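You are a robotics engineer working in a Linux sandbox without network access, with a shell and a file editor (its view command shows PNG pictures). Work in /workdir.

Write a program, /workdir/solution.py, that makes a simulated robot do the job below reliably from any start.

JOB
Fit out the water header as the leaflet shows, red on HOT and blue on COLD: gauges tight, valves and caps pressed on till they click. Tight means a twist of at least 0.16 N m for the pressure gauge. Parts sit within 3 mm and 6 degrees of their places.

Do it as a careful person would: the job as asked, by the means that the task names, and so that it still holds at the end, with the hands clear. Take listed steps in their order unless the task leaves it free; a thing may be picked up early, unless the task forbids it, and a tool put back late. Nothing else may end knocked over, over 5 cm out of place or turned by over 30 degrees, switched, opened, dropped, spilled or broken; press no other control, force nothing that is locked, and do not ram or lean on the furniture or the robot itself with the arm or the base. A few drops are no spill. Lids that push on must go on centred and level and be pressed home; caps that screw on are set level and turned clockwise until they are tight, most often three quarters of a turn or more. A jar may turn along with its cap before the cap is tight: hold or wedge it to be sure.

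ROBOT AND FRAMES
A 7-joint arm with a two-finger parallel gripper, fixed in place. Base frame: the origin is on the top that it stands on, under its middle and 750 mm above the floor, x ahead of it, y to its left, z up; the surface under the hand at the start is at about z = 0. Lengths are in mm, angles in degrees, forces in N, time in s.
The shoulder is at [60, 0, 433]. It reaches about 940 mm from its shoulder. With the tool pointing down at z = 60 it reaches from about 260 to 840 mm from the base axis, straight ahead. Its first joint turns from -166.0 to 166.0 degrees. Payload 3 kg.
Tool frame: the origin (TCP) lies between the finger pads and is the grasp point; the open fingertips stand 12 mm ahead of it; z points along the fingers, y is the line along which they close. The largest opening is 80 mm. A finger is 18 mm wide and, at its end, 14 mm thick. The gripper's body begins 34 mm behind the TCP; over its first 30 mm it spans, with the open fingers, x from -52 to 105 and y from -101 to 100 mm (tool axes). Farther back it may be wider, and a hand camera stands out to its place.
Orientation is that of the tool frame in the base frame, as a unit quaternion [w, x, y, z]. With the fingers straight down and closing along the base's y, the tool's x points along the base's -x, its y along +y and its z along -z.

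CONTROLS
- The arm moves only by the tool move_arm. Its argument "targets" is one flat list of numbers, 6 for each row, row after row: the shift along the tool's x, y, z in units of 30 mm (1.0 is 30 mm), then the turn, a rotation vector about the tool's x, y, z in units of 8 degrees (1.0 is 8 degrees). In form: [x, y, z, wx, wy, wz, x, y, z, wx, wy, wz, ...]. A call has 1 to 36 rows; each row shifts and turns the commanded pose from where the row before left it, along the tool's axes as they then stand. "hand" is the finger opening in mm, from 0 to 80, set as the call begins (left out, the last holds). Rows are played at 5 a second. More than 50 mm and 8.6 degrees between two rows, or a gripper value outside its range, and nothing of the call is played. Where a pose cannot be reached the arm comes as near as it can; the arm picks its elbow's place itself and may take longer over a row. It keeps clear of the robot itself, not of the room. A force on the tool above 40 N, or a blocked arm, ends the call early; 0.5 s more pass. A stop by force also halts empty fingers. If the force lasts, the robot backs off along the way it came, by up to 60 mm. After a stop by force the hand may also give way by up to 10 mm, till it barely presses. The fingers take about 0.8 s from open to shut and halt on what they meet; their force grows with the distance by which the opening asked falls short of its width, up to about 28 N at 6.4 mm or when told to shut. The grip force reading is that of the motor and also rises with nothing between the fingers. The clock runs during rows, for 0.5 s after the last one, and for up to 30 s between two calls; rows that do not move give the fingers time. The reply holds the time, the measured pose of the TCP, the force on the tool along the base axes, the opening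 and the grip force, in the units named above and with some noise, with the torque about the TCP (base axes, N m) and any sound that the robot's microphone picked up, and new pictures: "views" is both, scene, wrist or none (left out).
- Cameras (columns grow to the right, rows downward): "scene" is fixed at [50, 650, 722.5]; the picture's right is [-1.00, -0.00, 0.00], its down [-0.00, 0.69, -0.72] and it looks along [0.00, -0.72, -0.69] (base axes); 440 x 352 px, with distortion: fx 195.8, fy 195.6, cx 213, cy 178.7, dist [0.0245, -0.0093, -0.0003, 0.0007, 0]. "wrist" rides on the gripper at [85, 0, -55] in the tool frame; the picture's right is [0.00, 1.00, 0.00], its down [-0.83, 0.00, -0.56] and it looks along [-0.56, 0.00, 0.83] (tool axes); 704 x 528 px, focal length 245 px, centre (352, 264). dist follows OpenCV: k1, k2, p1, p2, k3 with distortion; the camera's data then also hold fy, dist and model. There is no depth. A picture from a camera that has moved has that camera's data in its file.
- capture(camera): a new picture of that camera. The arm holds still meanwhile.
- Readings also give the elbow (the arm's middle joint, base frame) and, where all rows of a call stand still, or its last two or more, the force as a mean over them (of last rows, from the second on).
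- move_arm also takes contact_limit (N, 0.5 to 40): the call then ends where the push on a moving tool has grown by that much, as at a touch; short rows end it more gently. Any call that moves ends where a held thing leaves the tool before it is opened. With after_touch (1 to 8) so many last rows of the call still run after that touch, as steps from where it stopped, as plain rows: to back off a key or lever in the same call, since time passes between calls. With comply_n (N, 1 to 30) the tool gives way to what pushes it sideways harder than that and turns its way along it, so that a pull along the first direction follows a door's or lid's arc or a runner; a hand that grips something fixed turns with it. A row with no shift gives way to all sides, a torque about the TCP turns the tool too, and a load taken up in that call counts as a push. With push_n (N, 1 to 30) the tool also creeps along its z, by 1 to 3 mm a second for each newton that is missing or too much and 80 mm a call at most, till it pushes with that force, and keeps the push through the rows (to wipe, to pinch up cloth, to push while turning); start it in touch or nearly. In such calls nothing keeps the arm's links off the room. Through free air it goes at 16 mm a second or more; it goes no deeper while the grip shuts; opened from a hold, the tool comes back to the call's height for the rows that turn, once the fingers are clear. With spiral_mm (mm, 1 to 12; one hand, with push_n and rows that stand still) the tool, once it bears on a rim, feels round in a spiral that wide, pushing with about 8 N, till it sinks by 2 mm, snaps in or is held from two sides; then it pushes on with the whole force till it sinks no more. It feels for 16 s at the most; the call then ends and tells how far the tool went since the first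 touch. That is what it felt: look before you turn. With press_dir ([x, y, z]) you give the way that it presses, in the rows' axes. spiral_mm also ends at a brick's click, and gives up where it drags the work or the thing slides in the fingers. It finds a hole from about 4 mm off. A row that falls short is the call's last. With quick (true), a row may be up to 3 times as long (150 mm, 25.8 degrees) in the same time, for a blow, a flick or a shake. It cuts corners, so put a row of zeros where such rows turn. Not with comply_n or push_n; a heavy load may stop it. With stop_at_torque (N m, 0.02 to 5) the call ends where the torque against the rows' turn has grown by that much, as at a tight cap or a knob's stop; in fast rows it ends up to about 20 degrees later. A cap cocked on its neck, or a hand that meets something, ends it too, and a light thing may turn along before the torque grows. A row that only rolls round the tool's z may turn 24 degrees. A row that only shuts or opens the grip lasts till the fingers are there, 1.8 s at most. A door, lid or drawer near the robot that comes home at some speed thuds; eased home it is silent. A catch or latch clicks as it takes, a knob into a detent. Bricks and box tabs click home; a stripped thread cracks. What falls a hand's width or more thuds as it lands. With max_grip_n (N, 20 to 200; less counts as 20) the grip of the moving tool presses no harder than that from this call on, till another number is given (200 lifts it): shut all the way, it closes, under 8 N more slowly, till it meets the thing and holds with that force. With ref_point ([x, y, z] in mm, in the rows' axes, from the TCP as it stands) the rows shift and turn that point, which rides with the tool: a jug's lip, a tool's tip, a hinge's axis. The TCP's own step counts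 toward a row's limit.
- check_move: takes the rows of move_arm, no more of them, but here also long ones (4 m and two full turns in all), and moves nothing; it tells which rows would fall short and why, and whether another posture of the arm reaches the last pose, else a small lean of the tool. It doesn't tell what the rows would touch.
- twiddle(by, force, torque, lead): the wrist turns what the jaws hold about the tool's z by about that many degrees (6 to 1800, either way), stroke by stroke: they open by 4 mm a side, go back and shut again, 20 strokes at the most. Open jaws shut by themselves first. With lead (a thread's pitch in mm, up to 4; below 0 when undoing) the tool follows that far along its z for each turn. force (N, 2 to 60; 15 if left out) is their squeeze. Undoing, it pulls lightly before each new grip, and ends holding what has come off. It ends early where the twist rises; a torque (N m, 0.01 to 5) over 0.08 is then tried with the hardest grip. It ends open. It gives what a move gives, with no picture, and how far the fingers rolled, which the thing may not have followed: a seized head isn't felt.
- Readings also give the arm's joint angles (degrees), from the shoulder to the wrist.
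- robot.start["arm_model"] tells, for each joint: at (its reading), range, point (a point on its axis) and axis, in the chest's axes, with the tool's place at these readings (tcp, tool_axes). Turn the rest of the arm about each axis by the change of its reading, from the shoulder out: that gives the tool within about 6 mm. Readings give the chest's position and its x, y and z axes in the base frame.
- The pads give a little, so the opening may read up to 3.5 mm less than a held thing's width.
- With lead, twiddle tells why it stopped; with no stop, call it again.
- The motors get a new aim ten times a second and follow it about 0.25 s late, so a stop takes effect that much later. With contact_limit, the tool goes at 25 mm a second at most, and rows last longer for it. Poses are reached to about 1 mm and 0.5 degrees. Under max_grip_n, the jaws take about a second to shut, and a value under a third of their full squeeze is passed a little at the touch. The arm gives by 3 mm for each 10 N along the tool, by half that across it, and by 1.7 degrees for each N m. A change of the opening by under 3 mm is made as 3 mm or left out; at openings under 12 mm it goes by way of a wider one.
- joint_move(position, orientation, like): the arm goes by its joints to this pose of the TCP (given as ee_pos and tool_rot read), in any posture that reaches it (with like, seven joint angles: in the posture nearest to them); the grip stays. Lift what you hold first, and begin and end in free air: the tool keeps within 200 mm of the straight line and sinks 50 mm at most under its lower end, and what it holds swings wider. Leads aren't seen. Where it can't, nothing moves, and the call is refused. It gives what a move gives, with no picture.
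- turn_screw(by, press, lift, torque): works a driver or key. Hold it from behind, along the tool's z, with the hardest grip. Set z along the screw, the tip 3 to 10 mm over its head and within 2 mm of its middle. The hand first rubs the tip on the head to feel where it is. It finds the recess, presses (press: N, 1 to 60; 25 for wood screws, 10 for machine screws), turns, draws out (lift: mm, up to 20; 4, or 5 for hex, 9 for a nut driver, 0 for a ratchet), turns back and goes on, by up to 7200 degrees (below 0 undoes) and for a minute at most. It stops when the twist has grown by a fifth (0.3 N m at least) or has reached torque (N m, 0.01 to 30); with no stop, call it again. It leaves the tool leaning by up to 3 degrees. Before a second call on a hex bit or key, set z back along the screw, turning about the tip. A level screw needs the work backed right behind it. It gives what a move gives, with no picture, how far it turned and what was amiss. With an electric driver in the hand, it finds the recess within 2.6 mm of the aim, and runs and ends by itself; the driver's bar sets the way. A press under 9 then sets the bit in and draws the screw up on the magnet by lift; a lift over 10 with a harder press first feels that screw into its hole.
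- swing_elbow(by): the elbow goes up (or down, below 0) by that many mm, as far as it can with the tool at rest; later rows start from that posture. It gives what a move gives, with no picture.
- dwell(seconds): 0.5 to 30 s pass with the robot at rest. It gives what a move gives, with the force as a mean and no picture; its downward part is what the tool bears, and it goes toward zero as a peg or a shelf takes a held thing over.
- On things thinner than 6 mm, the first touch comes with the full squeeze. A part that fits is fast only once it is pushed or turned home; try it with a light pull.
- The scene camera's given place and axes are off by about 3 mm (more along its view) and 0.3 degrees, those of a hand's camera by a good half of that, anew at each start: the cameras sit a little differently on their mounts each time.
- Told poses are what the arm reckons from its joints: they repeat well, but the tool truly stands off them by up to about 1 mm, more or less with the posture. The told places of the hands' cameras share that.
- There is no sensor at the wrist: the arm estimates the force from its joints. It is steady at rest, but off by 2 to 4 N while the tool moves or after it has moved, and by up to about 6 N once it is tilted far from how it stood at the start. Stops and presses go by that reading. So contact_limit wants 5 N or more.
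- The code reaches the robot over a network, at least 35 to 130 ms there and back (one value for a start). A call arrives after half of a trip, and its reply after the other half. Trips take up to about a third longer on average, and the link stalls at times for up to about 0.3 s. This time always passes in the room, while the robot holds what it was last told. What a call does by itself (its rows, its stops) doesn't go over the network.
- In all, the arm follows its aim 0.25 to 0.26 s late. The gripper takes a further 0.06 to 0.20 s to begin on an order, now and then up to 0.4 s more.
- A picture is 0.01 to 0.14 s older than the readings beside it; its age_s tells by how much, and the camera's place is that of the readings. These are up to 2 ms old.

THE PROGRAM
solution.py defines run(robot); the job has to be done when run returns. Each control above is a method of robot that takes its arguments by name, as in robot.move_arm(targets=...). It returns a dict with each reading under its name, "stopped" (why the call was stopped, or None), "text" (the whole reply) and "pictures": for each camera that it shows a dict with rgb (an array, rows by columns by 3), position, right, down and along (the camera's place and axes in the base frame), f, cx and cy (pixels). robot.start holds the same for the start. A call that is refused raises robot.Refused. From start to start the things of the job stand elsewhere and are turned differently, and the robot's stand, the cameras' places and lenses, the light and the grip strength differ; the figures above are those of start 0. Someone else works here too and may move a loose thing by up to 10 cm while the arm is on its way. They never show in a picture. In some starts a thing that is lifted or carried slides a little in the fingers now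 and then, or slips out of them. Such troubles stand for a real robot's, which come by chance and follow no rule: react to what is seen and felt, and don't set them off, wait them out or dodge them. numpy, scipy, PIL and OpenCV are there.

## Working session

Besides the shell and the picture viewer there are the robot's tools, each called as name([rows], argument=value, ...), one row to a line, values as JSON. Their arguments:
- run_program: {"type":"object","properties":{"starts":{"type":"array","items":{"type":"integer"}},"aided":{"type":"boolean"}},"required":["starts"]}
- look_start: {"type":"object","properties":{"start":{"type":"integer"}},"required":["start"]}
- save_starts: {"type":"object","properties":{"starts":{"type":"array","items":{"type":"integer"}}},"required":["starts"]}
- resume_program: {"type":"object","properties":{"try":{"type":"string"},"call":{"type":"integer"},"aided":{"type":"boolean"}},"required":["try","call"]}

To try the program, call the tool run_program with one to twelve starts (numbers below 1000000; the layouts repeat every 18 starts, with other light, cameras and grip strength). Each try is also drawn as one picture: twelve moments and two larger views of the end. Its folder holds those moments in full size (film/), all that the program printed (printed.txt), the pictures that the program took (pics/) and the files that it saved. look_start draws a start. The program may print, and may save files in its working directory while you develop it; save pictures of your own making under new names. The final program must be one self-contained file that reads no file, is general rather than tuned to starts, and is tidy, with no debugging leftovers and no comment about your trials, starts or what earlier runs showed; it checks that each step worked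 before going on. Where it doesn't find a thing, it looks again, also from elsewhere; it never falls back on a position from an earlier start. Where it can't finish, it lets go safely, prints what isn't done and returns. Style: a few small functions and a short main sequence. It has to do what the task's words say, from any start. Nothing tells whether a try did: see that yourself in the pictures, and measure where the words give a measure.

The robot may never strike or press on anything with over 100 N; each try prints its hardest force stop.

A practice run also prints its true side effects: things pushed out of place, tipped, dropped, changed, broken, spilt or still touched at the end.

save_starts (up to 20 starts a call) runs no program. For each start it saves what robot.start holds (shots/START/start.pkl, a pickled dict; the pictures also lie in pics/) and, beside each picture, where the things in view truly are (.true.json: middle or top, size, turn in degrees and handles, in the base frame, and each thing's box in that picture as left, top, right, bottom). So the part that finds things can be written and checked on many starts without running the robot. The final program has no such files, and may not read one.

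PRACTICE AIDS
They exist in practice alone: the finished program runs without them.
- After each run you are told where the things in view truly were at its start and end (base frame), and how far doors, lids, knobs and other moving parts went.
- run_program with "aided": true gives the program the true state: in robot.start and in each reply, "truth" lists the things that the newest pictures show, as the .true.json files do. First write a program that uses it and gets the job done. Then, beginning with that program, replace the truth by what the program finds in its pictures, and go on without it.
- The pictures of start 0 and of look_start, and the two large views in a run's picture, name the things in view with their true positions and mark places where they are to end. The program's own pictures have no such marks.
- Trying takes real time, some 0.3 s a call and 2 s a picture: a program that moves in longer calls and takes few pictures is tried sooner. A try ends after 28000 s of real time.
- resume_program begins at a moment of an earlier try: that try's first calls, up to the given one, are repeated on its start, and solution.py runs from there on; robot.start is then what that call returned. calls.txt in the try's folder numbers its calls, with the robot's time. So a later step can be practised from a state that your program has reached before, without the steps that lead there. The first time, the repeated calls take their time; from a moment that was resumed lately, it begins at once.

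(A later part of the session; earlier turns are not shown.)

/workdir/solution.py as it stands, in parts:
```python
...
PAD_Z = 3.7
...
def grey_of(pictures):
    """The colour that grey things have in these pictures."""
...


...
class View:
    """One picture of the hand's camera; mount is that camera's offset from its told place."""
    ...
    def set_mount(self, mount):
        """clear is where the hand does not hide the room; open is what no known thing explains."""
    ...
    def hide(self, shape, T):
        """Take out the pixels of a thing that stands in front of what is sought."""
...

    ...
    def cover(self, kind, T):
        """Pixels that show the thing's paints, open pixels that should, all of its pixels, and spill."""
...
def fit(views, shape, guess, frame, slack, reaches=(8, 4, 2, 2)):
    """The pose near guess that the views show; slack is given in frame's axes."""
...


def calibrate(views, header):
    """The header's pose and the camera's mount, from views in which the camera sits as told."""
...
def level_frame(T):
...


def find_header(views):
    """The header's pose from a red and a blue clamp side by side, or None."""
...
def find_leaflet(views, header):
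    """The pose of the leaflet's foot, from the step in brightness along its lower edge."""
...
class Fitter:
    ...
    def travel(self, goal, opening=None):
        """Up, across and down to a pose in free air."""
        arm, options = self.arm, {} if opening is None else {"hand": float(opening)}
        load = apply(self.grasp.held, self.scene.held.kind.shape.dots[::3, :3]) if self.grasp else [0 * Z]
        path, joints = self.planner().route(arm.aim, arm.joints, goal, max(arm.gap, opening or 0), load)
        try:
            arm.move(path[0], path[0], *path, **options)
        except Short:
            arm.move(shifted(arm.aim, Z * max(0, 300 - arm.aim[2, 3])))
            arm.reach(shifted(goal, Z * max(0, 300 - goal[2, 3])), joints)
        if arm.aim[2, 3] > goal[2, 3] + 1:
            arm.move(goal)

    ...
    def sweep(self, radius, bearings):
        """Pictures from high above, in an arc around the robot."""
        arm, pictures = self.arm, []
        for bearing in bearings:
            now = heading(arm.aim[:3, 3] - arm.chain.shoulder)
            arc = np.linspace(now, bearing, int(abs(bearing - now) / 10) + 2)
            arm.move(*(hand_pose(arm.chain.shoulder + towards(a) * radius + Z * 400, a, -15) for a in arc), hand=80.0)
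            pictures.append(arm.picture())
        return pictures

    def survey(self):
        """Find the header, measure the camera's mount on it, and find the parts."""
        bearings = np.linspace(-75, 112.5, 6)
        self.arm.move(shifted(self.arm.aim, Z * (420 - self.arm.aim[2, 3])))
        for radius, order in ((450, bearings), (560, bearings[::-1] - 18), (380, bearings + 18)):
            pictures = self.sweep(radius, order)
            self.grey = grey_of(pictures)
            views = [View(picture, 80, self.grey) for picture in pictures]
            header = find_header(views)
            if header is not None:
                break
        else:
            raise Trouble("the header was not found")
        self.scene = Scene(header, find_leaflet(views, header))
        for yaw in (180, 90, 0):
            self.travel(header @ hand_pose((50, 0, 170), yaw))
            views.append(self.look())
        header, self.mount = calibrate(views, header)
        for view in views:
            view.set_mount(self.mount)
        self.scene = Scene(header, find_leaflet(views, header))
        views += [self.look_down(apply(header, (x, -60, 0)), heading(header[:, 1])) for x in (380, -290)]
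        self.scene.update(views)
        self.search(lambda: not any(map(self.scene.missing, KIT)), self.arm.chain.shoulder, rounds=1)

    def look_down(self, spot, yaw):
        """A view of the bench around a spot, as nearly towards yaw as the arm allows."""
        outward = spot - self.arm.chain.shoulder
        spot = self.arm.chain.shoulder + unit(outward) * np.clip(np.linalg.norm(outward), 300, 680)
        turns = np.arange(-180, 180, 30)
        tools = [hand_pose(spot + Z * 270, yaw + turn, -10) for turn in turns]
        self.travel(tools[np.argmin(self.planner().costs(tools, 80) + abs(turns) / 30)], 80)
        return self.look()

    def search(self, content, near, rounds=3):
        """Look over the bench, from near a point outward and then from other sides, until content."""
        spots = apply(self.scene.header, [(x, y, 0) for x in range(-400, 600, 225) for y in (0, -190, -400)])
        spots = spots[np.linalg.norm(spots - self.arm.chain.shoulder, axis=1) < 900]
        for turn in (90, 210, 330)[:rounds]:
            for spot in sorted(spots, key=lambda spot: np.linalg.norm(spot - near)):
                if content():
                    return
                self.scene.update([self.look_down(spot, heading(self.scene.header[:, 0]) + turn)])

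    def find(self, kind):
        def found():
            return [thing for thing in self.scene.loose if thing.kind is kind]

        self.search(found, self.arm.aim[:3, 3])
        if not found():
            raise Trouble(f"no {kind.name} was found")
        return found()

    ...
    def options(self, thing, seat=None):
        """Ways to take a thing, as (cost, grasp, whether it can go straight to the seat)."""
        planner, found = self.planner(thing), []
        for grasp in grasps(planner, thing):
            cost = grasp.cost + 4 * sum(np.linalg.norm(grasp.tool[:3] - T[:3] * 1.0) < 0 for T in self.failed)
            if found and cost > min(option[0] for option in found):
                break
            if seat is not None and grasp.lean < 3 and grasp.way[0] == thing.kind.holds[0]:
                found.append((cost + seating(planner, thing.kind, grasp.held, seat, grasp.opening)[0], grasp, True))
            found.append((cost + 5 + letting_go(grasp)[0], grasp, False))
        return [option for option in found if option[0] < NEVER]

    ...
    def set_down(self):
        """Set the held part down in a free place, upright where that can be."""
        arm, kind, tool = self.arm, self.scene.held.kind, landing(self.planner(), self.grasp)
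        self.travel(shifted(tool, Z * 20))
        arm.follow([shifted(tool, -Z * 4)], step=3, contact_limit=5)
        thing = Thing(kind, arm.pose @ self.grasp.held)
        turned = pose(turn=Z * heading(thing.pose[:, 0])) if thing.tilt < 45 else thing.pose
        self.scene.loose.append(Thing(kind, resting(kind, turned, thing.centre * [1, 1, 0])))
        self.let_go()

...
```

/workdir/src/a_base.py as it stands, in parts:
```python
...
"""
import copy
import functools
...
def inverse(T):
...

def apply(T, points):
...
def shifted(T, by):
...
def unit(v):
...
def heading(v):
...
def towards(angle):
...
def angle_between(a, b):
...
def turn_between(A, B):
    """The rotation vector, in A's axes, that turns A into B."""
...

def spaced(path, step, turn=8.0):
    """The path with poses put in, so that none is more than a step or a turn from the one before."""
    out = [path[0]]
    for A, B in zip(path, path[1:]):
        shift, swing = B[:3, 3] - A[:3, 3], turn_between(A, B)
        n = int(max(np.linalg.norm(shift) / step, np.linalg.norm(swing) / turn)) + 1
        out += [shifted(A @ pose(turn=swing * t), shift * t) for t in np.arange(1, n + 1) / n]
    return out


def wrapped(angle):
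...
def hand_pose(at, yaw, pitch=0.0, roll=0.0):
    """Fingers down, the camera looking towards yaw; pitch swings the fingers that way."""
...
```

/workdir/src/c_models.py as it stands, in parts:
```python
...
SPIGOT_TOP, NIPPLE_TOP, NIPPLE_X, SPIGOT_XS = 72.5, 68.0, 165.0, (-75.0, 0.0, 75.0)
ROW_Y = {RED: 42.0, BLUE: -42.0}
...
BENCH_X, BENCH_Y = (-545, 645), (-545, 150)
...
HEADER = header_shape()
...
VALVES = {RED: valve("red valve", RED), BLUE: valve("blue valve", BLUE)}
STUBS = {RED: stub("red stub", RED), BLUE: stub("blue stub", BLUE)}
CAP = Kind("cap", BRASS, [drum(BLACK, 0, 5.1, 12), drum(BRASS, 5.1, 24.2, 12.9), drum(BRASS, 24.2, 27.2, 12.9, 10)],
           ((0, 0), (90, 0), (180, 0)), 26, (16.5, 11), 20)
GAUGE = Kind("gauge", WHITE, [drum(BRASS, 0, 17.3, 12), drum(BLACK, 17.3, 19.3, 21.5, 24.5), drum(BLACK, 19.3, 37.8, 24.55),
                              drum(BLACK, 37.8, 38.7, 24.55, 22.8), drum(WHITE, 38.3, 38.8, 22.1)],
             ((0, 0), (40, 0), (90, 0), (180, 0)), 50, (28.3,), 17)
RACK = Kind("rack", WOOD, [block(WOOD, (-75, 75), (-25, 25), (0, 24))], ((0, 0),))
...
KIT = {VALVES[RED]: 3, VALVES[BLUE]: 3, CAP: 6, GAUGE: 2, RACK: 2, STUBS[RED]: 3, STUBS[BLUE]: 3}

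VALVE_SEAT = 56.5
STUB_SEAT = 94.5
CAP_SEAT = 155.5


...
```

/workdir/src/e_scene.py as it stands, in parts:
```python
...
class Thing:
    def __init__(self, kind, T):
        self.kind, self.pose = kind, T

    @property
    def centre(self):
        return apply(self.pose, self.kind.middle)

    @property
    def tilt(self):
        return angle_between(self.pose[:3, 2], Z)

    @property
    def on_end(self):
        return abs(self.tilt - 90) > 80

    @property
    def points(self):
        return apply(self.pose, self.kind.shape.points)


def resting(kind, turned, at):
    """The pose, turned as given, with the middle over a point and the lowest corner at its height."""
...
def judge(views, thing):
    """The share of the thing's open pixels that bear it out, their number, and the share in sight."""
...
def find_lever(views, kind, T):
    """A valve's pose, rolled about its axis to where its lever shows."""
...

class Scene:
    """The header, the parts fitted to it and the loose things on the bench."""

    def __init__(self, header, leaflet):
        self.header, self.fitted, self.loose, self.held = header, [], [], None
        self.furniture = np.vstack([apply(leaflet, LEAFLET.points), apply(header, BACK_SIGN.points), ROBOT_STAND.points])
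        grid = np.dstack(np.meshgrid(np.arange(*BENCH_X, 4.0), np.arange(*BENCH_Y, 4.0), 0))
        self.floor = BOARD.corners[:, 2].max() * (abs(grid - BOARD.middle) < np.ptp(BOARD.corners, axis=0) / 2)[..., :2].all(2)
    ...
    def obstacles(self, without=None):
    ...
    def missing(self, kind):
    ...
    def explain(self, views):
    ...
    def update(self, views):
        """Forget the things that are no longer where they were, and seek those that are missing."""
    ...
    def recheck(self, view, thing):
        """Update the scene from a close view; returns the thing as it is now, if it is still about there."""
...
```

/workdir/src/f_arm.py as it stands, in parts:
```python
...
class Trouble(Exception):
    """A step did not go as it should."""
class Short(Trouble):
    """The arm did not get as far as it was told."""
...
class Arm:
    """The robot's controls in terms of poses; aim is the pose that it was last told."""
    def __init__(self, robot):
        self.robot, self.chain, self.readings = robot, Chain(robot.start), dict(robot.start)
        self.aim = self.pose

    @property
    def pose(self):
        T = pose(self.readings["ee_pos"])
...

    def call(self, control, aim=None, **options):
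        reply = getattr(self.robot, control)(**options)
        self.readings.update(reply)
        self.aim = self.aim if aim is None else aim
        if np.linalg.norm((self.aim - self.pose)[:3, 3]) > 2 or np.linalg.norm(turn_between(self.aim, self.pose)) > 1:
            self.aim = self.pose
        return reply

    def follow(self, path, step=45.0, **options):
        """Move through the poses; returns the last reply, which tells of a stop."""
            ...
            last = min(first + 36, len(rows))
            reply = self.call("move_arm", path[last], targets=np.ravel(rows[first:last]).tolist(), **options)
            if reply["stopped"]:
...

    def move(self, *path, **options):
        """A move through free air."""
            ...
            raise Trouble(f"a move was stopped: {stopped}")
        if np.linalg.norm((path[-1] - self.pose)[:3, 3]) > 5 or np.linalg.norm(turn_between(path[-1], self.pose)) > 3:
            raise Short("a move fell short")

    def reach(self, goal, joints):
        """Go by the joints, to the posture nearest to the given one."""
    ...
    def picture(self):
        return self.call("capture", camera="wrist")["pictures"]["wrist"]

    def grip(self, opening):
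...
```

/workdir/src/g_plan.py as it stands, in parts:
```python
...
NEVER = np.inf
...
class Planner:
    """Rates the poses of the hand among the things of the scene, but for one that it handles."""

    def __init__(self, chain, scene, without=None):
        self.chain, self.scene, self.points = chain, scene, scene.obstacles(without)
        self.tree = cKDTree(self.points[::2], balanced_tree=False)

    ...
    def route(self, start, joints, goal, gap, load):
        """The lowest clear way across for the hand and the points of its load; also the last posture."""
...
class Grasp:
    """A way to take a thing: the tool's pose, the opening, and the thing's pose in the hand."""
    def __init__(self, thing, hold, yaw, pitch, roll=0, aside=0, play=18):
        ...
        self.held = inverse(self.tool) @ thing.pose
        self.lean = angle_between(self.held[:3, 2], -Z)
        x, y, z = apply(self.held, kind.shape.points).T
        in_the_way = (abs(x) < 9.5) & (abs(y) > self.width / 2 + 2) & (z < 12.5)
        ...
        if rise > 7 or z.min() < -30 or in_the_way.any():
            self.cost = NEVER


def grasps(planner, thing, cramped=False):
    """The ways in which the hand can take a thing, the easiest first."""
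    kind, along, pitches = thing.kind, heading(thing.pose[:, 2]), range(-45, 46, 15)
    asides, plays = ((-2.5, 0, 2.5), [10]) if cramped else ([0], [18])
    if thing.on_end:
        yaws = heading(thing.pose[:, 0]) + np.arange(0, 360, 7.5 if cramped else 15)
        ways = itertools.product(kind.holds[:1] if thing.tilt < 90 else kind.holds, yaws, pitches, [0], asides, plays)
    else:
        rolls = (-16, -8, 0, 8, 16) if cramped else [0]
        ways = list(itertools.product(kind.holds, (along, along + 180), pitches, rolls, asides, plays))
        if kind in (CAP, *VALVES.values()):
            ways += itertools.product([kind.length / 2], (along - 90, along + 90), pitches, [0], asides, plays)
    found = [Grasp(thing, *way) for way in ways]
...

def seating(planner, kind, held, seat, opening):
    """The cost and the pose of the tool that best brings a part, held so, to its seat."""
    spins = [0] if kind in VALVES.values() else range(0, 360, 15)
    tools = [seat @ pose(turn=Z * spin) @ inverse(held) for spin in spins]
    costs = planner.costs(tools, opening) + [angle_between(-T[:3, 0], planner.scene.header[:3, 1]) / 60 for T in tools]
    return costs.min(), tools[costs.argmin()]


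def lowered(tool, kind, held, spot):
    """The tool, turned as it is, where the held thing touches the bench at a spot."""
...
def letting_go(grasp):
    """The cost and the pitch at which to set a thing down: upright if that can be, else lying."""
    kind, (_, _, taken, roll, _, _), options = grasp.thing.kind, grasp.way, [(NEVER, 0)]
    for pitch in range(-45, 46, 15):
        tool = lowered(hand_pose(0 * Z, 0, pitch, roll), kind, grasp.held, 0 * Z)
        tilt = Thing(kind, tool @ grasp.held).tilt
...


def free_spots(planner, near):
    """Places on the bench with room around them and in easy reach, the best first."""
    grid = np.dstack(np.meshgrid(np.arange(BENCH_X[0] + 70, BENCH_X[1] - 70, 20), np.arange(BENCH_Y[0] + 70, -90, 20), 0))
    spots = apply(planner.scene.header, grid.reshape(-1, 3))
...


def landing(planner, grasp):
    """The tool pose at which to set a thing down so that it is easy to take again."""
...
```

```bash
cd /workdir; python3 - <<'EOF'
import re
def sub(f,a,b,n=1):
    s=open(f).read(); assert a in s,(f,a); open(f,'w').write(s.replace(a,b,n))
# arm
sub('src/f_arm.py','''        self.aim = self.pose

    @property
    def pose''','''        self.aim, self.heard = self.pose, ""

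    @property
    def pose''')
sub('src/f_arm.py','''        self.aim = self.aim if aim is None else aim
        if np.linalg.norm((self.aim - self.pose)[:3, 3]) > 2 or np.linalg.norm(turn_between(self.aim, self.pose)) > 1:
            self.aim = self.pose
        return reply
''','''        self.heard += str(reply.get("heard", ""))
        self.aim = self.aim if aim is None else aim
        if reply["stopped"] or not alike(self.aim, self.pose, 2, 1):
            self.aim = self.pose
        if "left the tool" in (reply["stopped"] or ""):
            raise Trouble("the part slipped out of the fingers")
        return reply
''')
sub('src/f_arm.py','''        if np.linalg.norm((path[-1] - self.pose)[:3, 3]) > 5 or np.linalg.norm(turn_between(path[-1], self.pose)) > 3:
            raise Short("a move fell short")
''','''        if not alike(path[-1], self.pose, 5, 3):
            raise Short("a move fell short")

    def bear_on(self, by):
        """Shift the aim while the tool may be held back; returns the upward force on it."""
        aim = shifted(self.aim, by)
        if not self.follow([aim, aim])["stopped"]:
            self.aim = aim
        return self.force
''')
sub('src/f_arm.py','''    def call(self''','''    @property
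    def force(self):
        return self.readings["wrist_force"][2]

    def call(self''')
sub('src/a_base.py','''def spaced(''','''def alike(A, B, shift, turn):
    return np.linalg.norm((A - B)[:3, 3]) < shift and np.linalg.norm(turn_between(A, B)) < turn


def spaced(''')
# models
s=open('src/c_models.py').read()
i=s.index('\n\n\nVALVE_SEAT')
s=s[:i]+'''
VALVE_SEAT, STUB_SEAT, CAP_SEAT, GAUGE_SEAT = 56.5, 94.5, 155.5, 56.0


class Step:
    """A part, its seat on the header, and the height of the mouth that leads to the seat."""

    def __init__(self, kind, seat, mouth, place):
        self.kind, self.seat, self.mouth, self.name = kind, seat, mouth, f"{kind.name} on {place}"


def steps(header):
    """The steps in the leaflet's order."""
    sides = {RED: "HOT", BLUE: "COLD"}
    outlets = [(paint, header @ pose((x, y, 0)), f"{sides[paint]} outlet {n}")
               for paint, y in ROW_Y.items() for n, x in enumerate(SPIGOT_XS, 1)]
    return ([Step(GAUGE, header @ pose((NIPPLE_X, y, GAUGE_SEAT)), NIPPLE_TOP, sides[p]) for p, y in ROW_Y.items()]
            + [Step(VALVES[p], T @ pose(Z * VALVE_SEAT, -Z * 90), SPIGOT_TOP, name) for p, T, name in outlets]
            + [Step(STUBS[p], T @ pose(Z * STUB_SEAT), VALVE_SEAT + VALVES[p].length, name) for p, T, name in outlets]
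            + [Step(CAP, T @ pose(Z * CAP_SEAT), STUB_SEAT + STUBS[p].length, name) for p, T, name in outlets])
'''
open('src/c_models.py','w').write(s)
# planner
sub('src/g_plan.py','''    def __init__(self, chain, scene, without=None):
        self.chain, self.scene, self.points = chain, scene, scene.obstacles(without)
''','''    def __init__(self, chain, scene, without=None, coming=()):
        self.chain, self.scene = chain, scene
        self.points = np.vstack([scene.obstacles(without), *(thing.points for thing in coming)])
''')
sub('src/g_plan.py','''    for pitch in range(-45, 46, 15):
        tool = lowered(''','''    upright = np.clip(heading(-grasp.held[[2, 0], 2]), -52, 52)
    for pitch in (upright, *range(-45, 46, 15)):
        tool = lowered(''')
sub('src/g_plan.py','BENCH_X[0] + 70, BENCH_X[1] - 70, 20), np.arange(BENCH_Y[0] + 70,','BENCH_X[0] + 100, BENCH_X[1] - 100, 20), np.arange(BENCH_Y[0] + 100,')
sub('src/g_plan.py','''        self.lean = angle_between(self.held[:3, 2], -Z)
''','')
sub('src/g_plan.py','''            self.cost = NEVER


def grasps''','''            self.cost = NEVER

    @property
    def lean(self):
        return angle_between(self.held[:3, 2], -Z)

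    @property
    def fit_for_seating(self):
        """Whether the part is held near its top, between the pads, and straight enough."""
        kind, pads = self.thing.kind, apply(inverse(self.held), Z * PAD_Z)
        lean, aside = (3, 2.6) if kind is GAUGE else (18, 7) if kind in VALVES.values() else (33, 7)
        return self.lean < lean and abs(pads[0:2]).max() < aside and -8 < pads[2] - kind.holds[0] < 12


def grasps''')
EOF
cat > src/h_job.py <<'EOF'


# ---------------------------------------------------------------- looking about

class Scout:
    """Moves the hand about the bench and keeps the scene up to date. While it holds a part, grasp tells how."""

    def __init__(self, robot):
        self.arm, self.scene, self.grasp = Arm(robot), None, None
        self.grey, self.mount = grey_of([robot.start["pictures"]["wrist"]]), np.eye(4)

    def planner(self, without=None, coming=()):
        return Planner(self.arm.chain, self.scene, without, coming)

    def look(self):
        return View(self.arm.picture(), self.arm.gap, self.grey, self.mount)

    def rise(self, height):
        self.arm.move(shifted(self.arm.aim, Z * max(0, height - self.arm.aim[2, 3])))

    def travel(self, goal, opening=None):
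        """Up, across and down to a pose in free air."""
        arm, options = self.arm, {} if opening is None else {"hand": float(opening)}
        load = apply(self.grasp.held, self.scene.held.kind.shape.dots[::3, :3]) if self.grasp else [0 * Z]
        path, joints = self.planner().route(arm.aim, arm.joints, goal, max(arm.gap, opening or 0), load)
        try:
            arm.move(path[0], path[0], *path, **options)
        except Short:
            self.rise(320)
            arm.reach(shifted(goal, Z * max(0, 320 - goal[2, 3])), joints)
        if arm.aim[2, 3] > goal[2, 3] + 1:
            arm.move(goal)

    def sweep(self, radius, bearings):
        """Pictures from high above, in an arc around the robot."""
        arm, pictures = self.arm, []
        for bearing in bearings:
            now = heading(arm.aim[:3, 3] - arm.chain.shoulder)
            arc = np.linspace(now, bearing, int(abs(bearing - now) / 10) + 2)
            arm.move(*(hand_pose(arm.chain.shoulder + towards(a) * radius + Z * 400, a, -15) for a in arc), hand=80.0)
            pictures.append(arm.picture())
        return pictures

    def survey(self):
        """Find the header, measure the camera's mount on it, and find the parts."""
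        bearings = np.linspace(-75, 112.5, 6)
        self.rise(420)
        for radius, order in ((450, bearings), (560, bearings[::-1] - 18), (380, bearings + 18)):
            pictures = self.sweep(radius, order)
            self.grey = grey_of(pictures)
            views = [View(picture, 80, self.grey) for picture in pictures]
            header = find_header(views)
            if header is not None:
                break
        else:
            raise Trouble("the header was not found")
        self.scene = Scene(header, find_leaflet(views, header))
        for yaw in (180, 90, 0):
            self.travel(header @ hand_pose((50, 0, 170), yaw))
            views.append(self.look())
        header, self.mount = calibrate(views, header)
        for view in views:
            view.set_mount(self.mount)
        self.scene = Scene(header, find_leaflet(views, header))
        views += [self.look_down(apply(header, (x, -60, 0)), heading(header[:, 1])) for x in (380, -290)]
        self.scene.update(views)
        self.search(lambda: not any(map(self.scene.missing, KIT)), self.arm.chain.shoulder, rounds=1)

    def look_down(self, spot, yaw):
        """A view of the bench around a spot, as nearly towards yaw as the arm allows."""
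        outward = spot * [1, 1, 0] - self.arm.chain.shoulder
        spot = self.arm.chain.shoulder + unit(outward) * np.clip(np.linalg.norm(outward), 300, 680)
        turns = np.arange(-180, 180, 30)
        tools = [hand_pose(spot + Z * 270, yaw + turn, -10) for turn in turns]
        self.travel(tools[np.argmin(self.planner().costs(tools, 80) + abs(turns) / 30)], 80)
        return self.look()

    def search(self, content, near, rounds=3):
        """Look over the bench, from near a point outward and then from other sides, until content."""
        spots = apply(self.scene.header, [(x, y, 0) for x in range(-400, 600, 225) for y in (0, -190, -400)])
        spots = spots[np.linalg.norm(spots - self.arm.chain.shoulder, axis=1) < 900]
        for turn in (90, 210, 330)[:rounds]:
            for spot in sorted(spots, key=lambda spot: np.linalg.norm(spot - near)):
                if content():
                    return
                with contextlib.suppress(Trouble):
                    self.scene.update([self.look_down(spot, heading(self.scene.header[:, 0]) + turn)])

    def find(self, kind):
        def found():
            return [thing for thing in self.scene.loose if thing.kind is kind]

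        self.search(found, self.arm.aim[:3, 3])
        if not found():
            raise Trouble(f"no {kind.name} was found")
        return found()


# ---------------------------------------------------------------- taking and setting down

class Handler(Scout):
    """Takes loose parts and sets them down."""

    def __init__(self, robot):
        super().__init__(robot)
        self.failed, self.weighed = [], []

    def options(self, thing, seat=None, coming=()):
        """Ways to take a thing, as (cost, grasp, whether it can go straight to the seat)."""
        planner, found = self.planner(thing, coming), []
        for grasp in grasps(planner, thing):
            if found and grasp.cost > min(option[0] for option in found):
                break
            cost = grasp.cost + 4 * sum(alike(grasp.tool, tool, 10, 20) for tool in self.failed)
            if seat is not None and grasp.fit_for_seating:
                found.append((cost + grasp.lean / 10 + seating(planner, grasp, seat)[0], grasp, True))
            found.append((cost + 5 + letting_go(grasp)[0], grasp, False))
        return sorted((option for option in found if option[0] < NEVER), key=lambda option: option[0])

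    def close_on(self, grasp):
        """Come down gently on a thing from just above and shut the fingers on it."""
        arm = self.arm
        self.failed.append(grasp.tool)
        arm.move(shifted(grasp.tool, Z * 50))
        arm.follow([grasp.tool], step=5, contact_limit=8)
        if not alike(arm.pose, grasp.tool, 3, 3) or not -3.5 < arm.grip(0) - grasp.width < 2.5:
            arm.grip(grasp.opening)
            raise Trouble(f"the fingers did not get hold of the {grasp.thing.kind.name}")
        self.failed.pop()
        grasp.held = shifted(grasp.held, (inverse(arm.pose) @ grasp.tool)[:3, 3] * [1, 0, 1])
        self.grasp, self.scene.held = grasp, grasp.thing

    def take(self, grasp):
        """Look again from close by and take the thing; False if it is no longer as it was."""
        hold, yaw, *way = grasp.way
        self.travel(shifted(grasp.tool, Z * 65), grasp.opening)
        thing = self.scene.recheck(self.look(), grasp.thing)
        if thing is None:
            return False
        if not thing.on_end:
            yaw += heading(thing.pose[:, 2]) - heading(grasp.thing.pose[:, 2])
        grasp = Grasp(thing, hold, yaw, *way)
        if grasp.cost + self.planner(thing).costs([grasp.tool], grasp.opening)[0] == NEVER:
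            return False
        self.close_on(grasp)
        self.scene.loose.remove(thing)
        self.arm.move(shifted(self.arm.aim, Z * 30), step=10)
        return True

    def holds_part(self):
        return self.grasp is not None and abs(self.arm.gap - self.grasp.width) < 6

    def look_at_held(self):
        """A view past the held part, from which its pose in the fingers is brought up to date."""
        view, kind = self.look(), self.scene.held.kind
        if not self.holds_part():
            raise Trouble(f"the {kind.name} is no longer in the fingers")
        self.grasp.held = find_in_hand(view, kind, self.grasp.held)
        view.hide(kind.shape, view.tool @ self.grasp.held)
        return view

    def let_go(self):
        opening, self.grasp, self.scene.held = self.grasp.opening, None, None
        self.arm.grip(opening)
        self.arm.move(shifted(self.arm.aim, Z * 45), step=15)

    def set_down(self):
        """Set the held part down in a free place, upright where that can be."""
        arm, kind, planned = self.arm, self.scene.held.kind, None
        while planned is None or not alike(planned, self.grasp.held, 3, 3):
            planned, tool = self.grasp.held, landing(self.planner(), self.grasp)
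            self.travel(shifted(tool, Z * 25))
            self.look_at_held()
        arm.follow([shifted(tool, -Z * 5)], step=3, contact_limit=5)
        thing = Thing(kind, arm.pose @ self.grasp.held)
        turned = pose(turn=Z * heading(thing.pose[:, 0])) if thing.tilt < 45 else thing.pose
        self.scene.loose.append(Thing(kind, resting(kind, turned, thing.centre * [1, 1, 0])))
        self.let_go()

    def clear_away(self, thing):
        """Move a part to a free place; if the hand cannot get at it, its nearest neighbour that it can."""
        parts = [other for other in self.scene.loose if other.kind is not RACK]
        for other in sorted(parts, key=lambda other: np.linalg.norm(other.centre - thing.centre))[:4]:
            for _, grasp, _ in self.options(other)[:1]:
                print("clear", other.kind.name, apply(inverse(self.scene.header), other.centre), grasp.way)  #DBG
                if self.take(grasp):
                    self.set_down()
                return
        raise Trouble(f"the hand cannot get at the {thing.kind.name}")

    def make_room(self, to_do):
        """Move away the loose parts that would be shut in by the time that their turn comes."""
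        for thing in [thing for thing in self.scene.loose if thing not in self.weighed]:
            self.weighed.append(thing)
            turn = max((n for n, step in enumerate(to_do) if step.kind is thing.kind), default=0)
            if turn and np.linalg.norm(thing.centre - self.scene.header[:3, 3]) < 300:
                coming = [Thing(step.kind, step.seat) for step in to_do[:turn]]
                for _ in range(3):
                    if thing not in self.scene.loose or any(cost < 14 for cost, _, _ in self.options(thing, None, coming)):
                        break
                    self.clear_away(thing)

    def fetch(self, step):
        """Get a part into the hand, held so that it can go on its seat."""
        for _ in range(12):
            things = self.find(step.kind)
            options = [option for thing in things for option in self.options(thing, step.seat)]
            if not options:
                self.clear_away(things[0])
                continue
            cost, grasp, ready = min(options, key=lambda option: option[0])
            print("take", step.name, apply(inverse(self.scene.header), grasp.thing.centre), round(grasp.thing.tilt), np.round(grasp.way), round(cost, 1), ready)  #DBG
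            if self.take(grasp):
                if ready:
                    return
                self.set_down()
        raise Trouble(f"no {step.kind.name} could be brought upright into the hand")

    def recover(self):
        """After a mishap: set down what is still held, and get the hand clear."""
        with contextlib.suppress(Trouble):
            if self.holds_part():
                self.rise(self.arm.aim[2, 3] + 30)
                self.set_down()
        if not self.holds_part():
            self.grasp = self.scene.held = None
            with contextlib.suppress(Trouble):
                self.rise(min(self.arm.aim[2, 3] + 60, 400))


# ---------------------------------------------------------------- fitting

class Fitter(Handler):
    """Fits the parts to the header."""

    def foot(self):
        return (self.arm.pose @ self.grasp.held)[2, 3]

    def aim_at(self, step):
        """Bring the held part over the mouth of its seat; returns the tool's pose with the part seated."""
        arm, header, above, planned = self.arm, self.scene.header, Z * (step.mouth - step.seat[2, 3]), None
        while planned is None or not alike(planned, self.grasp.held, 3, 4):
            planned, (cost, tool) = self.grasp.held, seating(self.planner(), self.grasp, step.seat)
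            if cost == NEVER or not self.grasp.fit_for_seating:
                raise Trouble(f"the {step.kind.name} sits askew in the fingers")
            self.travel(shifted(tool, above + Z * 30))
            arm.move(shifted(tool, above + Z * 16))
            view = self.look_at_held()
        site = fit([view], HEADER, header, level_frame(step.seat), (1, 1, 1, 0.01, 0.01, 0.03), (4, 2, 2))
        print("   site", (site @ inverse(header) @ step.seat - step.seat)[:3, 3])  #DBG
        foot = apply(site @ inverse(header), step.seat[:3, 3])
        if step.kind is not GAUGE:
            tool = tool @ planned @ inverse(self.grasp.held)
        tool = shifted(tool, foot - (tool @ self.grasp.held)[:3, 3])
        arm.move(shifted(tool, above + Z * 5))
        return tool

    def put_on(self, step):
        """Start the held part on its seat; if it keeps meeting the rim, feel for the way in."""
        arm = self.arm
        for attempt in range(3):
            tool = self.aim_at(step)
            arm.follow([tool], step=2, contact_limit=7)
            if self.foot() > step.mouth - 2 and attempt:
                arm.call("move_arm", targets=[0.0] * 12, push_n=9, spiral_mm=5, press_dir=(-tool[2, :3]).tolist())
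            print("   foot", self.foot(), "mouth", step.mouth, "seat", step.seat[2, 3])  #DBG
            if self.foot() < step.mouth - 2:
                return tool
        raise Trouble(f"the {step.kind.name} did not go on")

    def press(self, step, tool):
        """Push the held part down, harder bit by bit, until it clicks or bears the full push."""
        arm, clicks = self.arm, step.kind not in STUBS.values()
        for _ in range(14):
            if "snap" in arm.heard or arm.bear_on((tool - arm.pose)[:3, 3] * [0.7, 0.7, 0] - Z * 3) > (29 if clicks else 11):
                break
        print("   pressed", self.foot(), arm.heard, arm.force)  #DBG
        arm.move(shifted(tool, Z * (arm.pose - tool)[2, 3]))
        self.let_go()
        return "snap" in arm.heard or not clicks

    def screw(self):
        """Turn the held gauge until the twist has risen to what counts as tight."""
        for _ in range(5):
            reply = self.arm.call("twiddle", by=720, force=15, lead=1.5, torque=0.25)
            tight = "twist" in (reply["stopped"] or "")
            if tight:
                break
        print("   screwed", self.foot(), tight)  #DBG
        self.grasp.opening = 79
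        self.let_go()
        return tight

    def inspect(self, step):
        """The part that stands on the step's seat, home or not; None if there is none."""
        view = self.look()
        self.scene.explain([view])
        return find_on_seat(view, step)

    def retake(self, step):
        """Take hold of a part that stands on its seat already; returns the tool's pose with it seated, or None."""
        planner = self.planner()
        front = heading(self.scene.header[:, 1])
        self.travel(hand_pose(apply(step.seat, Z * (step.kind.length + 50)), front), step.kind.width + 18)
        thing = self.inspect(step)
        if thing is None:
            return None
        front += wrapped(heading(thing.pose[:, 0]) - heading(step.seat[:, 0])) * (step.kind in VALVES.values())
        grasp = Grasp(thing, step.kind.holds[0], front, 0)
        self.close_on(grasp)
        tool = seating(planner, grasp, step.seat)[1] if step.kind in VALVES.values() else grasp.tool
        self.arm.move(shifted(tool, Z * (self.arm.aim - tool)[2, 3]))
        return tool

    def fit_part(self, step):
        """Do one step and see that the part sits as it should."""
        arm, fast = self.arm, False
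        for attempt in range(8):
            try:
                arm.heard = ""
                tool = self.retake(step) if attempt else None
                if tool is None:
                    fast = False
                    self.fetch(step)
                    arm.heard = ""
                    tool = self.put_on(step)
                fast |= self.screw() if step.kind is GAUGE else self.press(step, tool)
                thing = self.inspect(step)
                if thing: print("   seen", step.name, (inverse(step.seat) @ thing.pose)[:3, 3], turn_between(step.seat, thing.pose))  #DBG
                if fast and thing and sits_home(thing, step):
                    self.scene.fitted.append(Thing(step.kind, step.seat))
                    return
                print("NOT HOME", step.name, fast)  #DBG
            except Trouble as trouble:
                print(f"{step.name}: {trouble}")
                self.recover()
        raise Trouble(f"{step.name} could not be fitted")


def run(robot):
    fitter, to_do = Fitter(robot), None
    try:
        fitter.survey()
        to_do = steps(fitter.scene.header)
        while to_do:
            try:
                fitter.make_room(to_do)
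            except Trouble as trouble:
                print(f"making room: {trouble}")
                fitter.recover()
            fitter.fit_part(to_do[0])
            to_do.pop(0)
        fitter.rise(350)
        print("All parts are fitted.")
    except Trouble as trouble:
        print(f"Stopped: {trouble}. Not done:", ", ".join(step.name for step in to_do) if to_do else "all steps")
EOF
python3 - <<'EOF'
def sub(f,a,b,n=1):
    s=open(f).read(); assert a in s,(f,a); open(f,'w').write(s.replace(a,b,n))
sub('/workdir/src/a_base.py','import copy','import contextlib\nimport copy')
sub('/workdir/src/g_plan.py','''def seating(planner, kind, held, seat, opening):
    """The cost and the pose of the tool that best brings a part, held so, to its seat."""
    spins = [0] if kind in VALVES.values() else range(0, 360, 15)
    tools = [seat @ pose(turn=Z * spin) @ inverse(held) for spin in spins]
    costs = planner.costs(tools, opening) +''','''def seating(planner, grasp, seat):
    """The cost and the pose of the tool that best brings a part, held so, to its seat."""
    spins = [0] if grasp.thing.kind in VALVES.values() else range(0, 360, 15)
    tools = [seat @ pose(turn=Z * spin) @ inverse(grasp.held) for spin in spins]
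    costs = planner.costs(tools, grasp.opening) +''')
sub('/workdir/src/e_scene.py','''class Scene:''','''def find_in_hand(view, kind, held):
    """A held part's pose in the tool frame; it may have slid between the pads from where it was."""
    pads = view.tool @ pose(Z * PAD_Z)
    before = Thing(kind, view.tool @ held)
    seen = Thing(kind, fit([view], kind.shape, before.pose, pads, (1, 0.3, 0.5, 0.3, 1, 3), (10, 5, 3, 2)))
    print("   held", held[:3, 3], "->", (inverse(view.tool) @ seen.pose)[:3, 3], turn_between(before.pose, seen.pose), np.round(judge([view], seen), 2))  #DBG
    return inverse(view.tool) @ seen.pose


def find_on_seat(view, step):
    """The part that stands on a step's seat, at any depth from the mouth down, or None."""
    kind = step.kind
    poses = [shifted(step.seat, Z * rise) for rise in np.arange(0, step.mouth - step.seat[2, 3] + 2, 2)]
    T = max(poses, key=lambda T: view.cover(kind, T) @ (1, -0.5, 0, -0.3))
    if kind in VALVES.values():
        T = find_lever([view], kind, T)
    thing = Thing(kind, fit([view], kind.shape, T, level_frame(T), (0.3, 0.3, 2, 0.3, 0.3, 8), (6, 3, 2)))
    share, _, in_sight = judge([view], thing)
    print("   on seat", round(share, 2), round(in_sight, 2))  #DBG
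    return thing if share > 0.55 and in_sight > 0.2 else None


def sits_home(thing, step):
    lever = angle_between(thing.pose[:3, 0], step.seat[:3, 0]) if step.kind in VALVES.values() else 0
    return (thing.pose - step.seat)[2, 3] < 2.5 and lever < 4


class Scene:''')
EOF
cat > dev/dbg.py <<'EOF'


np.set_printoptions(precision=2,suppress=True,linewidth=220,legacy='1.25')
import pickle,time,builtins,traceback
_LOG=open('log.txt','w')
def print(*a,**k):
    builtins.print(*a,file=_LOG,flush=True)
    if not str(a[0]).startswith((' ','take','clear','header')): builtins.print(*a)
KNOWN={'time_s','ee_pos','tool_rot','wrist_force','wrist_torque','finger_gap','finger_force','joint angles','elbow','chest position','chest axes','stopped','text','pictures','truth',"joints allow a turn about the tool's z of",'mean force'}
_n=[0]; HINV=[np.eye(4)]; _F=[None]; _PICS=[]
class _Spy:
    def __init__(s,r): s.r=r; s.start=r.start; s.Refused=r.Refused
    def __getattr__(s,control):
        def go(**o):
            l=getattr(s.r,control)(**o); _n[0]+=1; f=_F[0]
            if control!='capture':
                print(f' #{_n[0]}',control,{k:v for k,v in o.items() if k not in('targets','position','orientation','like')},'t',l['time_s'],'p',apply(HINV[0],l['ee_pos']).round(1),'F',l['wrist_force'],'gap',l['finger_gap'],'j',np.round(l['joint angles']).astype(int),(l['stopped'] or '')[:90],{k:str(v)[:150] for k,v in l.items() if k not in KNOWN and not k.startswith('stopped in')} or '')
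            else:
                print(f' #{_n[0]} picture',len(_PICS)+1)
                sc=f.scene; pk=lambda ts:[(t.kind.name,t.pose) for t in ts]
                _PICS.append(dict(n=_n[0],gap=l['finger_gap'],joints=l['joint angles'],truth=l.get('truth'),mount=f.mount,grey=f.grey,header=sc and sc.header,loose=sc and pk(sc.loose),fitted=sc and pk(sc.fitted),held=f.grasp and (f.grasp.thing.kind.name,f.grasp.held,f.grasp.way,f.grasp.thing.pose)))
                pickle.dump(_PICS,open('pics.pkl','wb'))
            return l
        return go
_init=Scout.__init__
def _dbg_init(s,robot):
    _F[0]=s; _init(s,_Spy(robot))
Scout.__init__=_dbg_init
_survey=Scout.survey
def _dbg_survey(s):
    _survey(s); HINV[0]=inverse(s.scene.header)
    print('header',s.scene.header[:2,3],heading(s.scene.header[:,0]),'missing',{k.name:s.scene.missing(k) for k in KIT if s.scene.missing(k)})
    pickle.dump((s.scene.header,s.mount,s.grey,[(t.kind.name,t.pose) for t in s.scene.loose],s.scene.furniture),open('survey.pkl','wb'))
Scout.survey=_dbg_survey
_run=run
def run(robot):
    _run(robot); f=_F[0]
    f.travel(f.scene.header@hand_pose((40,-110,300),90,0),80); l=f.arm.call('capture',camera='wrist')
    print('calls',_n[0],'t',l['time_s'],'cpu',round(time.process_time()))
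EOF
cat > build.sh <<'EOF'
#!/bin/bash
cd /workdir
if [ "$1" = final ]; then cat src/*.py | grep -v '#DBG' > solution.py; else cat src/*.py dev/dbg.py "$@" > solution.py; fi
python3 -m py_compile solution.py && wc -l solution.py
EOF
chmod +x build.sh; ./build.sh
```

```text
1514 solution.py
```

run_program(starts=[1,0], aided=true)

```text
start 1: the program crashed; ended at 9 s after 3 calls; force stops 0; side effects: none; picture: runs/018_start1/film.png
truly, at the start (base frame, mm): red pipe stub middle [271.0, 188.0, 45.0], turned -70.0 degrees; red pipe stub middle [255.0, 235.0, 45.0], turned -70.0 degrees; red pipe stub middle [238.0, 282.0, 45.0], turned -70.0 degrees; blue pipe stub middle [614.0, -107.0, 45.0], turned -14.0 degrees; blue pipe stub middle [662.0, -119.0, 45.0], turned -14.0 degrees; blue pipe stub middle [711.0, -131.0, 45.0], turned -14.0 degrees; red valve middle [351.0, 65.0, 11.0], turned 16.0 degrees; test cap middle [148.0, 311.0, 14.0], turned -118.0 degrees; red valve middle [261.0, 459.0, 11.0], turned -163.0 degrees; test cap middle [300.0, 113.0, 14.0], turned 69.0 degrees; red valve middle [300.0, 361.0, 11.0], turned 19.0 degrees; test cap middle [377.0, 329.0, 14.0], turned 15.0 degrees; blue valve middle [447.0, -246.0, 11.0], turned 88.0 degrees; test cap middle [544.0, -397.0, 14.0], turned -176.0 degrees; blue valve middle [731.0, -274.0, 11.0], turned -173.0 degrees; test cap middle [350.0, -115.0, 14.0], turned 81.0 degrees
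truly, at the end (base frame, mm): red pipe stub middle [271.0, 188.0, 45.0], turned -70.0 degrees; red pipe stub middle [255.0, 235.0, 45.0], turned -70.0 degrees; red pipe stub middle [238.0, 282.0, 45.0], turned -70.0 degrees; blue pipe stub middle [614.0, -107.0, 45.0], turned -14.0 degrees; blue pipe stub middle [662.0, -119.0, 45.0], turned -14.0 degrees; blue pipe stub middle [711.0, -131.0, 45.0], turned -14.0 degrees; red valve middle [351.0, 65.0, 11.0], turned 16.0 degrees; test cap middle [148.0, 311.0, 14.0], turned -118.0 degrees; red valve middle [261.0, 459.0, 11.0], turned -163.0 degrees; test cap middle [300.0, 113.0, 14.0], turned 69.0 degrees; red valve middle [300.0, 361.0, 11.0], turned 19.0 degrees; test cap middle [377.0, 329.0, 14.0], turned 15.0 degrees; blue valve middle [447.0, -246.0, 11.0], turned 88.0 degrees; test cap middle [544.0, -397.0, 14.0], turned -176.0 degrees; blue valve middle [731.0, -274.0, 11.0], turned -173.0 degrees; test cap middle [350.0, -115.0, 14.0], turned 81.0 degrees
Traceback (most recent call last):
  File "solution.py", line 1512, in run
    _run(robot); f=_F[0]
    ~~~~^^^^^^^
  File "solution.py", line 1462, in run
    fitter.survey()
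    ~~~~~~~~~~~~~^^
  File "solution.py", line 1506, in _dbg_survey
    _survey(s); HINV[0]=inverse(s.scene.header)
    ~~~~~~~^^^
  File "solution.py", line 1168, in survey
    pictures = self.sweep(radius, order)
  File "solution.py", line 1160, in sweep
    pictures.append(arm.picture())
                    ~~~~~~~~~~~^^
  File "solution.py", line 892, in picture
    return self.call("capture", camera="wrist")["pictures"]["wrist"]
           ~~~~~~~~~^^^^^^^^^^^^^^^^^^^^^^^^^^^
  File "solution.py", line 845, in call
    reply = getattr(self.robot, control)(**options)
  File "solution.py", line 1496, in go
    _PICS.append(dict(n=_n[0],gap=l['finger_gap'],joints=l['joint angles'],truth=l.get('truth'),mount=f.mount,grey=f.grey,header=sc and sc.header,loose=sc and pk(sc.loose),fitted=sc and pk(sc.fitted),held=f.grasp and (f.grasp.thing.kind.name,f.grasp.held,f.grasp.way,f.grasp.thing.pose)))
                                  ~^^^^^^^^^^^^^^
KeyError: 'finger_gap'

start 0: the program crashed; ended at 5 s after 3 calls; force stops 0; side effects: none; picture: runs/018_start0/film.png
truly, at the start (base frame, mm): red pipe stub middle [168.0, 206.0, 45.0], turned -54.0 degrees; red pipe stub middle [138.0, 247.0, 45.0], turned -54.0 degrees; red pipe stub middle [108.0, 287.0, 45.0], turned -54.0 degrees; blue pipe stub middle [613.0, -141.0, 45.0], turned -49.0 degrees; blue pipe stub middle [645.0, -179.0, 45.0], turned -49.0 degrees; blue pipe stub middle [678.0, -217.0, 45.0], turned -49.0 degrees; red valve middle [290.0, -40.0, 11.0], turned 161.0 degrees; test cap middle [-44.0, 380.0, 14.0], turned -163.0 degrees; red valve middle [368.0, 22.0, 11.0], turned -43.0 degrees; test cap middle [303.0, 236.0, 14.0], turned 136.0 degrees; red valve middle [107.0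, 422.0, 11.0], turned -120.0 degrees; test cap middle [259.0, 317.0, 14.0], turned -18.0 degrees; blue valve middle [649.0, -36.0, 11.0], turned -48.0 degrees; test cap middle [419.0, -134.0, 14.0], turned 32.0 degrees; blue valve middle [676.0, -342.0, 11.0], turned -168.0 degrees; test cap middle [436.0, -38.0, 14.0], turned -14.0 degrees
truly, at the end (base frame, mm): red pipe stub middle [168.0, 206.0, 45.0], turned -54.0 degrees; red pipe stub middle [138.0, 247.0, 45.0], turned -54.0 degrees; red pipe stub middle [108.0, 287.0, 45.0], turned -54.0 degrees; blue pipe stub middle [613.0, -141.0, 45.0], turned -49.0 degrees; blue pipe stub middle [645.0, -179.0, 45.0], turned -49.0 degrees; blue pipe stub middle [678.0, -217.0, 45.0], turned -49.0 degrees; red valve middle [290.0, -40.0, 11.0], turned 161.0 degrees; test cap middle [-44.0, 380.0, 14.0], turned -163.0 degrees; red valve middle [368.0, 22.0, 11.0], turned -43.0 degrees; test cap middle [303.0, 236.0, 14.0], turned 136.0 degrees; red valve middle [107.0, 422.0, 11.0], turned -120.0 degrees; test cap middle [259.0, 317.0, 14.0], turned -18.0 degrees; blue valve middle [649.0, -36.0, 11.0], turned -48.0 degrees; test cap middle [419.0, -134.0, 14.0], turned 32.0 degrees; blue valve middle [676.0, -342.0, 11.0], turned -168.0 degrees; test cap middle [436.0, -38.0, 14.0], turned -14.0 degrees
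Traceback (most recent call last):
  File "solution.py", line 1512, in run
    _run(robot); f=_F[0]
    ~~~~^^^^^^^
  File "solution.py", line 1462, in run
    fitter.survey()
    ~~~~~~~~~~~~~^^
  File "solution.py", line 1506, in _dbg_survey
    _survey(s); HINV[0]=inverse(s.scene.header)
    ~~~~~~~^^^
  File "solution.py", line 1168, in survey
    pictures = self.sweep(radius, order)
  File "solution.py", line 1160, in sweep
    pictures.append(arm.picture())
                    ~~~~~~~~~~~^^
  File "solution.py", line 892, in picture
    return self.call("capture", camera="wrist")["pictures"]["wrist"]
           ~~~~~~~~~^^^^^^^^^^^^^^^^^^^^^^^^^^^
  File "solution.py", line 845, in call
    reply = getattr(self.robot, control)(**options)
  File "solution.py", line 1496, in go
    _PICS.append(dict(n=_n[0],gap=l['finger_gap'],joints=l['joint angles'],truth=l.get('truth'),mount=f.mount,grey=f.grey,header=sc and sc.header,loose=sc and pk(sc.loose),fitted=sc and pk(sc.fitted),held=f.grasp and (f.grasp.thing.kind.name,f.grasp.held,f.grasp.way,f.grasp.thing.pose)))
                                  ~^^^^^^^^^^^^^^
KeyError: 'finger_gap'
```

```bash
cd /workdir; sed -i "s/gap=l\['finger_gap'\],joints=l\['joint angles'\]/gap=f.arm.gap,joints=f.arm.joints/; s/'t',l\['time_s'\],'cpu'/'t',f.arm.readings['time_s'],'cpu'/" dev/dbg.py; ./build.sh
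```

```text
1514 solution.py
```

run_program(starts=[1], aided=true)

```text
start 1: the program crashed; ended at 844 s after 401 calls; force stops 0; side effects: none; picture: runs/019_start1/film.png
truly, at the start (base frame, mm): red pipe stub middle [271.0, 188.0, 45.0], turned -70.0 degrees; red pipe stub middle [255.0, 235.0, 45.0], turned -70.0 degrees; red pipe stub middle [238.0, 282.0, 45.0], turned -70.0 degrees; blue pipe stub middle [614.0, -107.0, 45.0], turned -14.0 degrees; blue pipe stub middle [662.0, -119.0, 45.0], turned -14.0 degrees; blue pipe stub middle [711.0, -131.0, 45.0], turned -14.0 degrees; red valve middle [351.0, 65.0, 11.0], turned 16.0 degrees; test cap middle [148.0, 311.0, 14.0], turned -118.0 degrees; red valve middle [261.0, 459.0, 11.0], turned -163.0 degrees; test cap middle [300.0, 113.0, 14.0], turned 69.0 degrees; red valve middle [300.0, 361.0, 11.0], turned 19.0 degrees; test cap middle [377.0, 329.0, 14.0], turned 15.0 degrees; blue valve middle [447.0, -246.0, 11.0], turned 88.0 degrees; test cap middle [544.0, -397.0, 14.0], turned -176.0 degrees; blue valve middle [731.0, -274.0, 11.0], turned -173.0 degrees; test cap middle [350.0, -115.0, 14.0], turned 81.0 degrees
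truly, at the end (base frame, mm): red pipe stub middle [254.0, 228.0, 32.0], turned -160.0 degrees; red pipe stub middle [480.0, 198.0, 134.0], turned -63.0 degrees; red pipe stub middle [428.0, 251.0, 134.0], turned -116.0 degrees; blue pipe stub middle [614.0, -107.0, 45.0], turned -14.0 degrees; blue pipe stub middle [662.0, -119.0, 45.0], turned -14.0 degrees; blue pipe stub middle [711.0, -131.0, 45.0], turned -14.0 degrees; red valve middle [425.0, 248.0, 85.0], turned -46.0 degrees; test cap middle [148.0, 311.0, 14.0], turned -118.0 degrees; red valve middle [531.0, 142.0, 85.0], turned -45.0 degrees; test cap middle [300.0, 113.0, 14.0], turned 69.0 degrees; red valve middle [478.0, 195.0, 85.0], turned -44.0 degrees; test cap middle [377.0, 329.0, 14.0], turned 15.0 degrees; blue valve middle [472.0, 83.0, 85.0], turned -45.0 degrees; test cap middle [544.0, -397.0, 14.0], turned -176.0 degrees; blue valve middle [366.0, 189.0, 85.0], turned -45.0 degrees; test cap middle [350.0, -115.0, 14.0], turned 81.0 degrees
red stub on HOT outlet 3: a move fell short
red stub on HOT outlet 3: a move fell short
red stub on HOT outlet 3: a move fell short
red stub on HOT outlet 3: a move fell short
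red stub on HOT outlet 3: a move fell short
red stub on HOT outlet 3: a move fell short
red stub on HOT outlet 3: a move fell short
red stub on HOT outlet 3: a move fell short
Stopped: red stub on HOT outlet 3 could not be fitted. Not done: red stub on HOT outlet 3, blue stub on COLD outlet 1, blue stub on COLD outlet 2, blue stub on COLD outlet 3, cap on HOT outlet 1, cap on HOT outlet 2, cap on HOT outlet 3, cap on COLD outlet 1, cap on COLD outlet 2, cap on COLD outlet 3
Traceback (most recent call last):
  File "solution.py", line 1146, in travel
    arm.move(path[0], path[0], *path, **options)
    ~~~~~~~~^^^^^^^^^^^^^^^^^^^^^^^^^^^^^^^^^^^^
  File "solution.py", line 873, in move
    raise Short("a move fell short")
<run_path>.Short: a move fell short

During handling of the above exception, another exception occurred:

Traceback (most recent call last):
  File "solution.py", line 1513, in run
    f.travel(f.scene.header@hand_pose((40,-110,300),90,0),80); l=f.arm.call('capture',camera='wrist')
    ~~~~~~~~^^^^^^^^^^^^^^^^^^^^^^^^^^^^^^^^^^^^^^^^^^^^^^^^^
  File "solution.py", line 1148, in travel
    self.rise(320)
    ~~~~~~~~~^^^^^
  File "solution.py", line 1138, in rise
    self.arm.move(shifted(self.arm.aim, Z * max(0, height - self.arm.aim[2, 3])))
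    ~~~~~~~~~~~~~^^^^^^^^^^^^^^^^^^^^^^^^^^^^^^^^^^^^^^^^^^^^^^^^^^^^^^^^^^^^^^^^
  File "solution.py", line 873, in move
    raise Short("a move fell short")
<run_path>.Short: a move fell short
```

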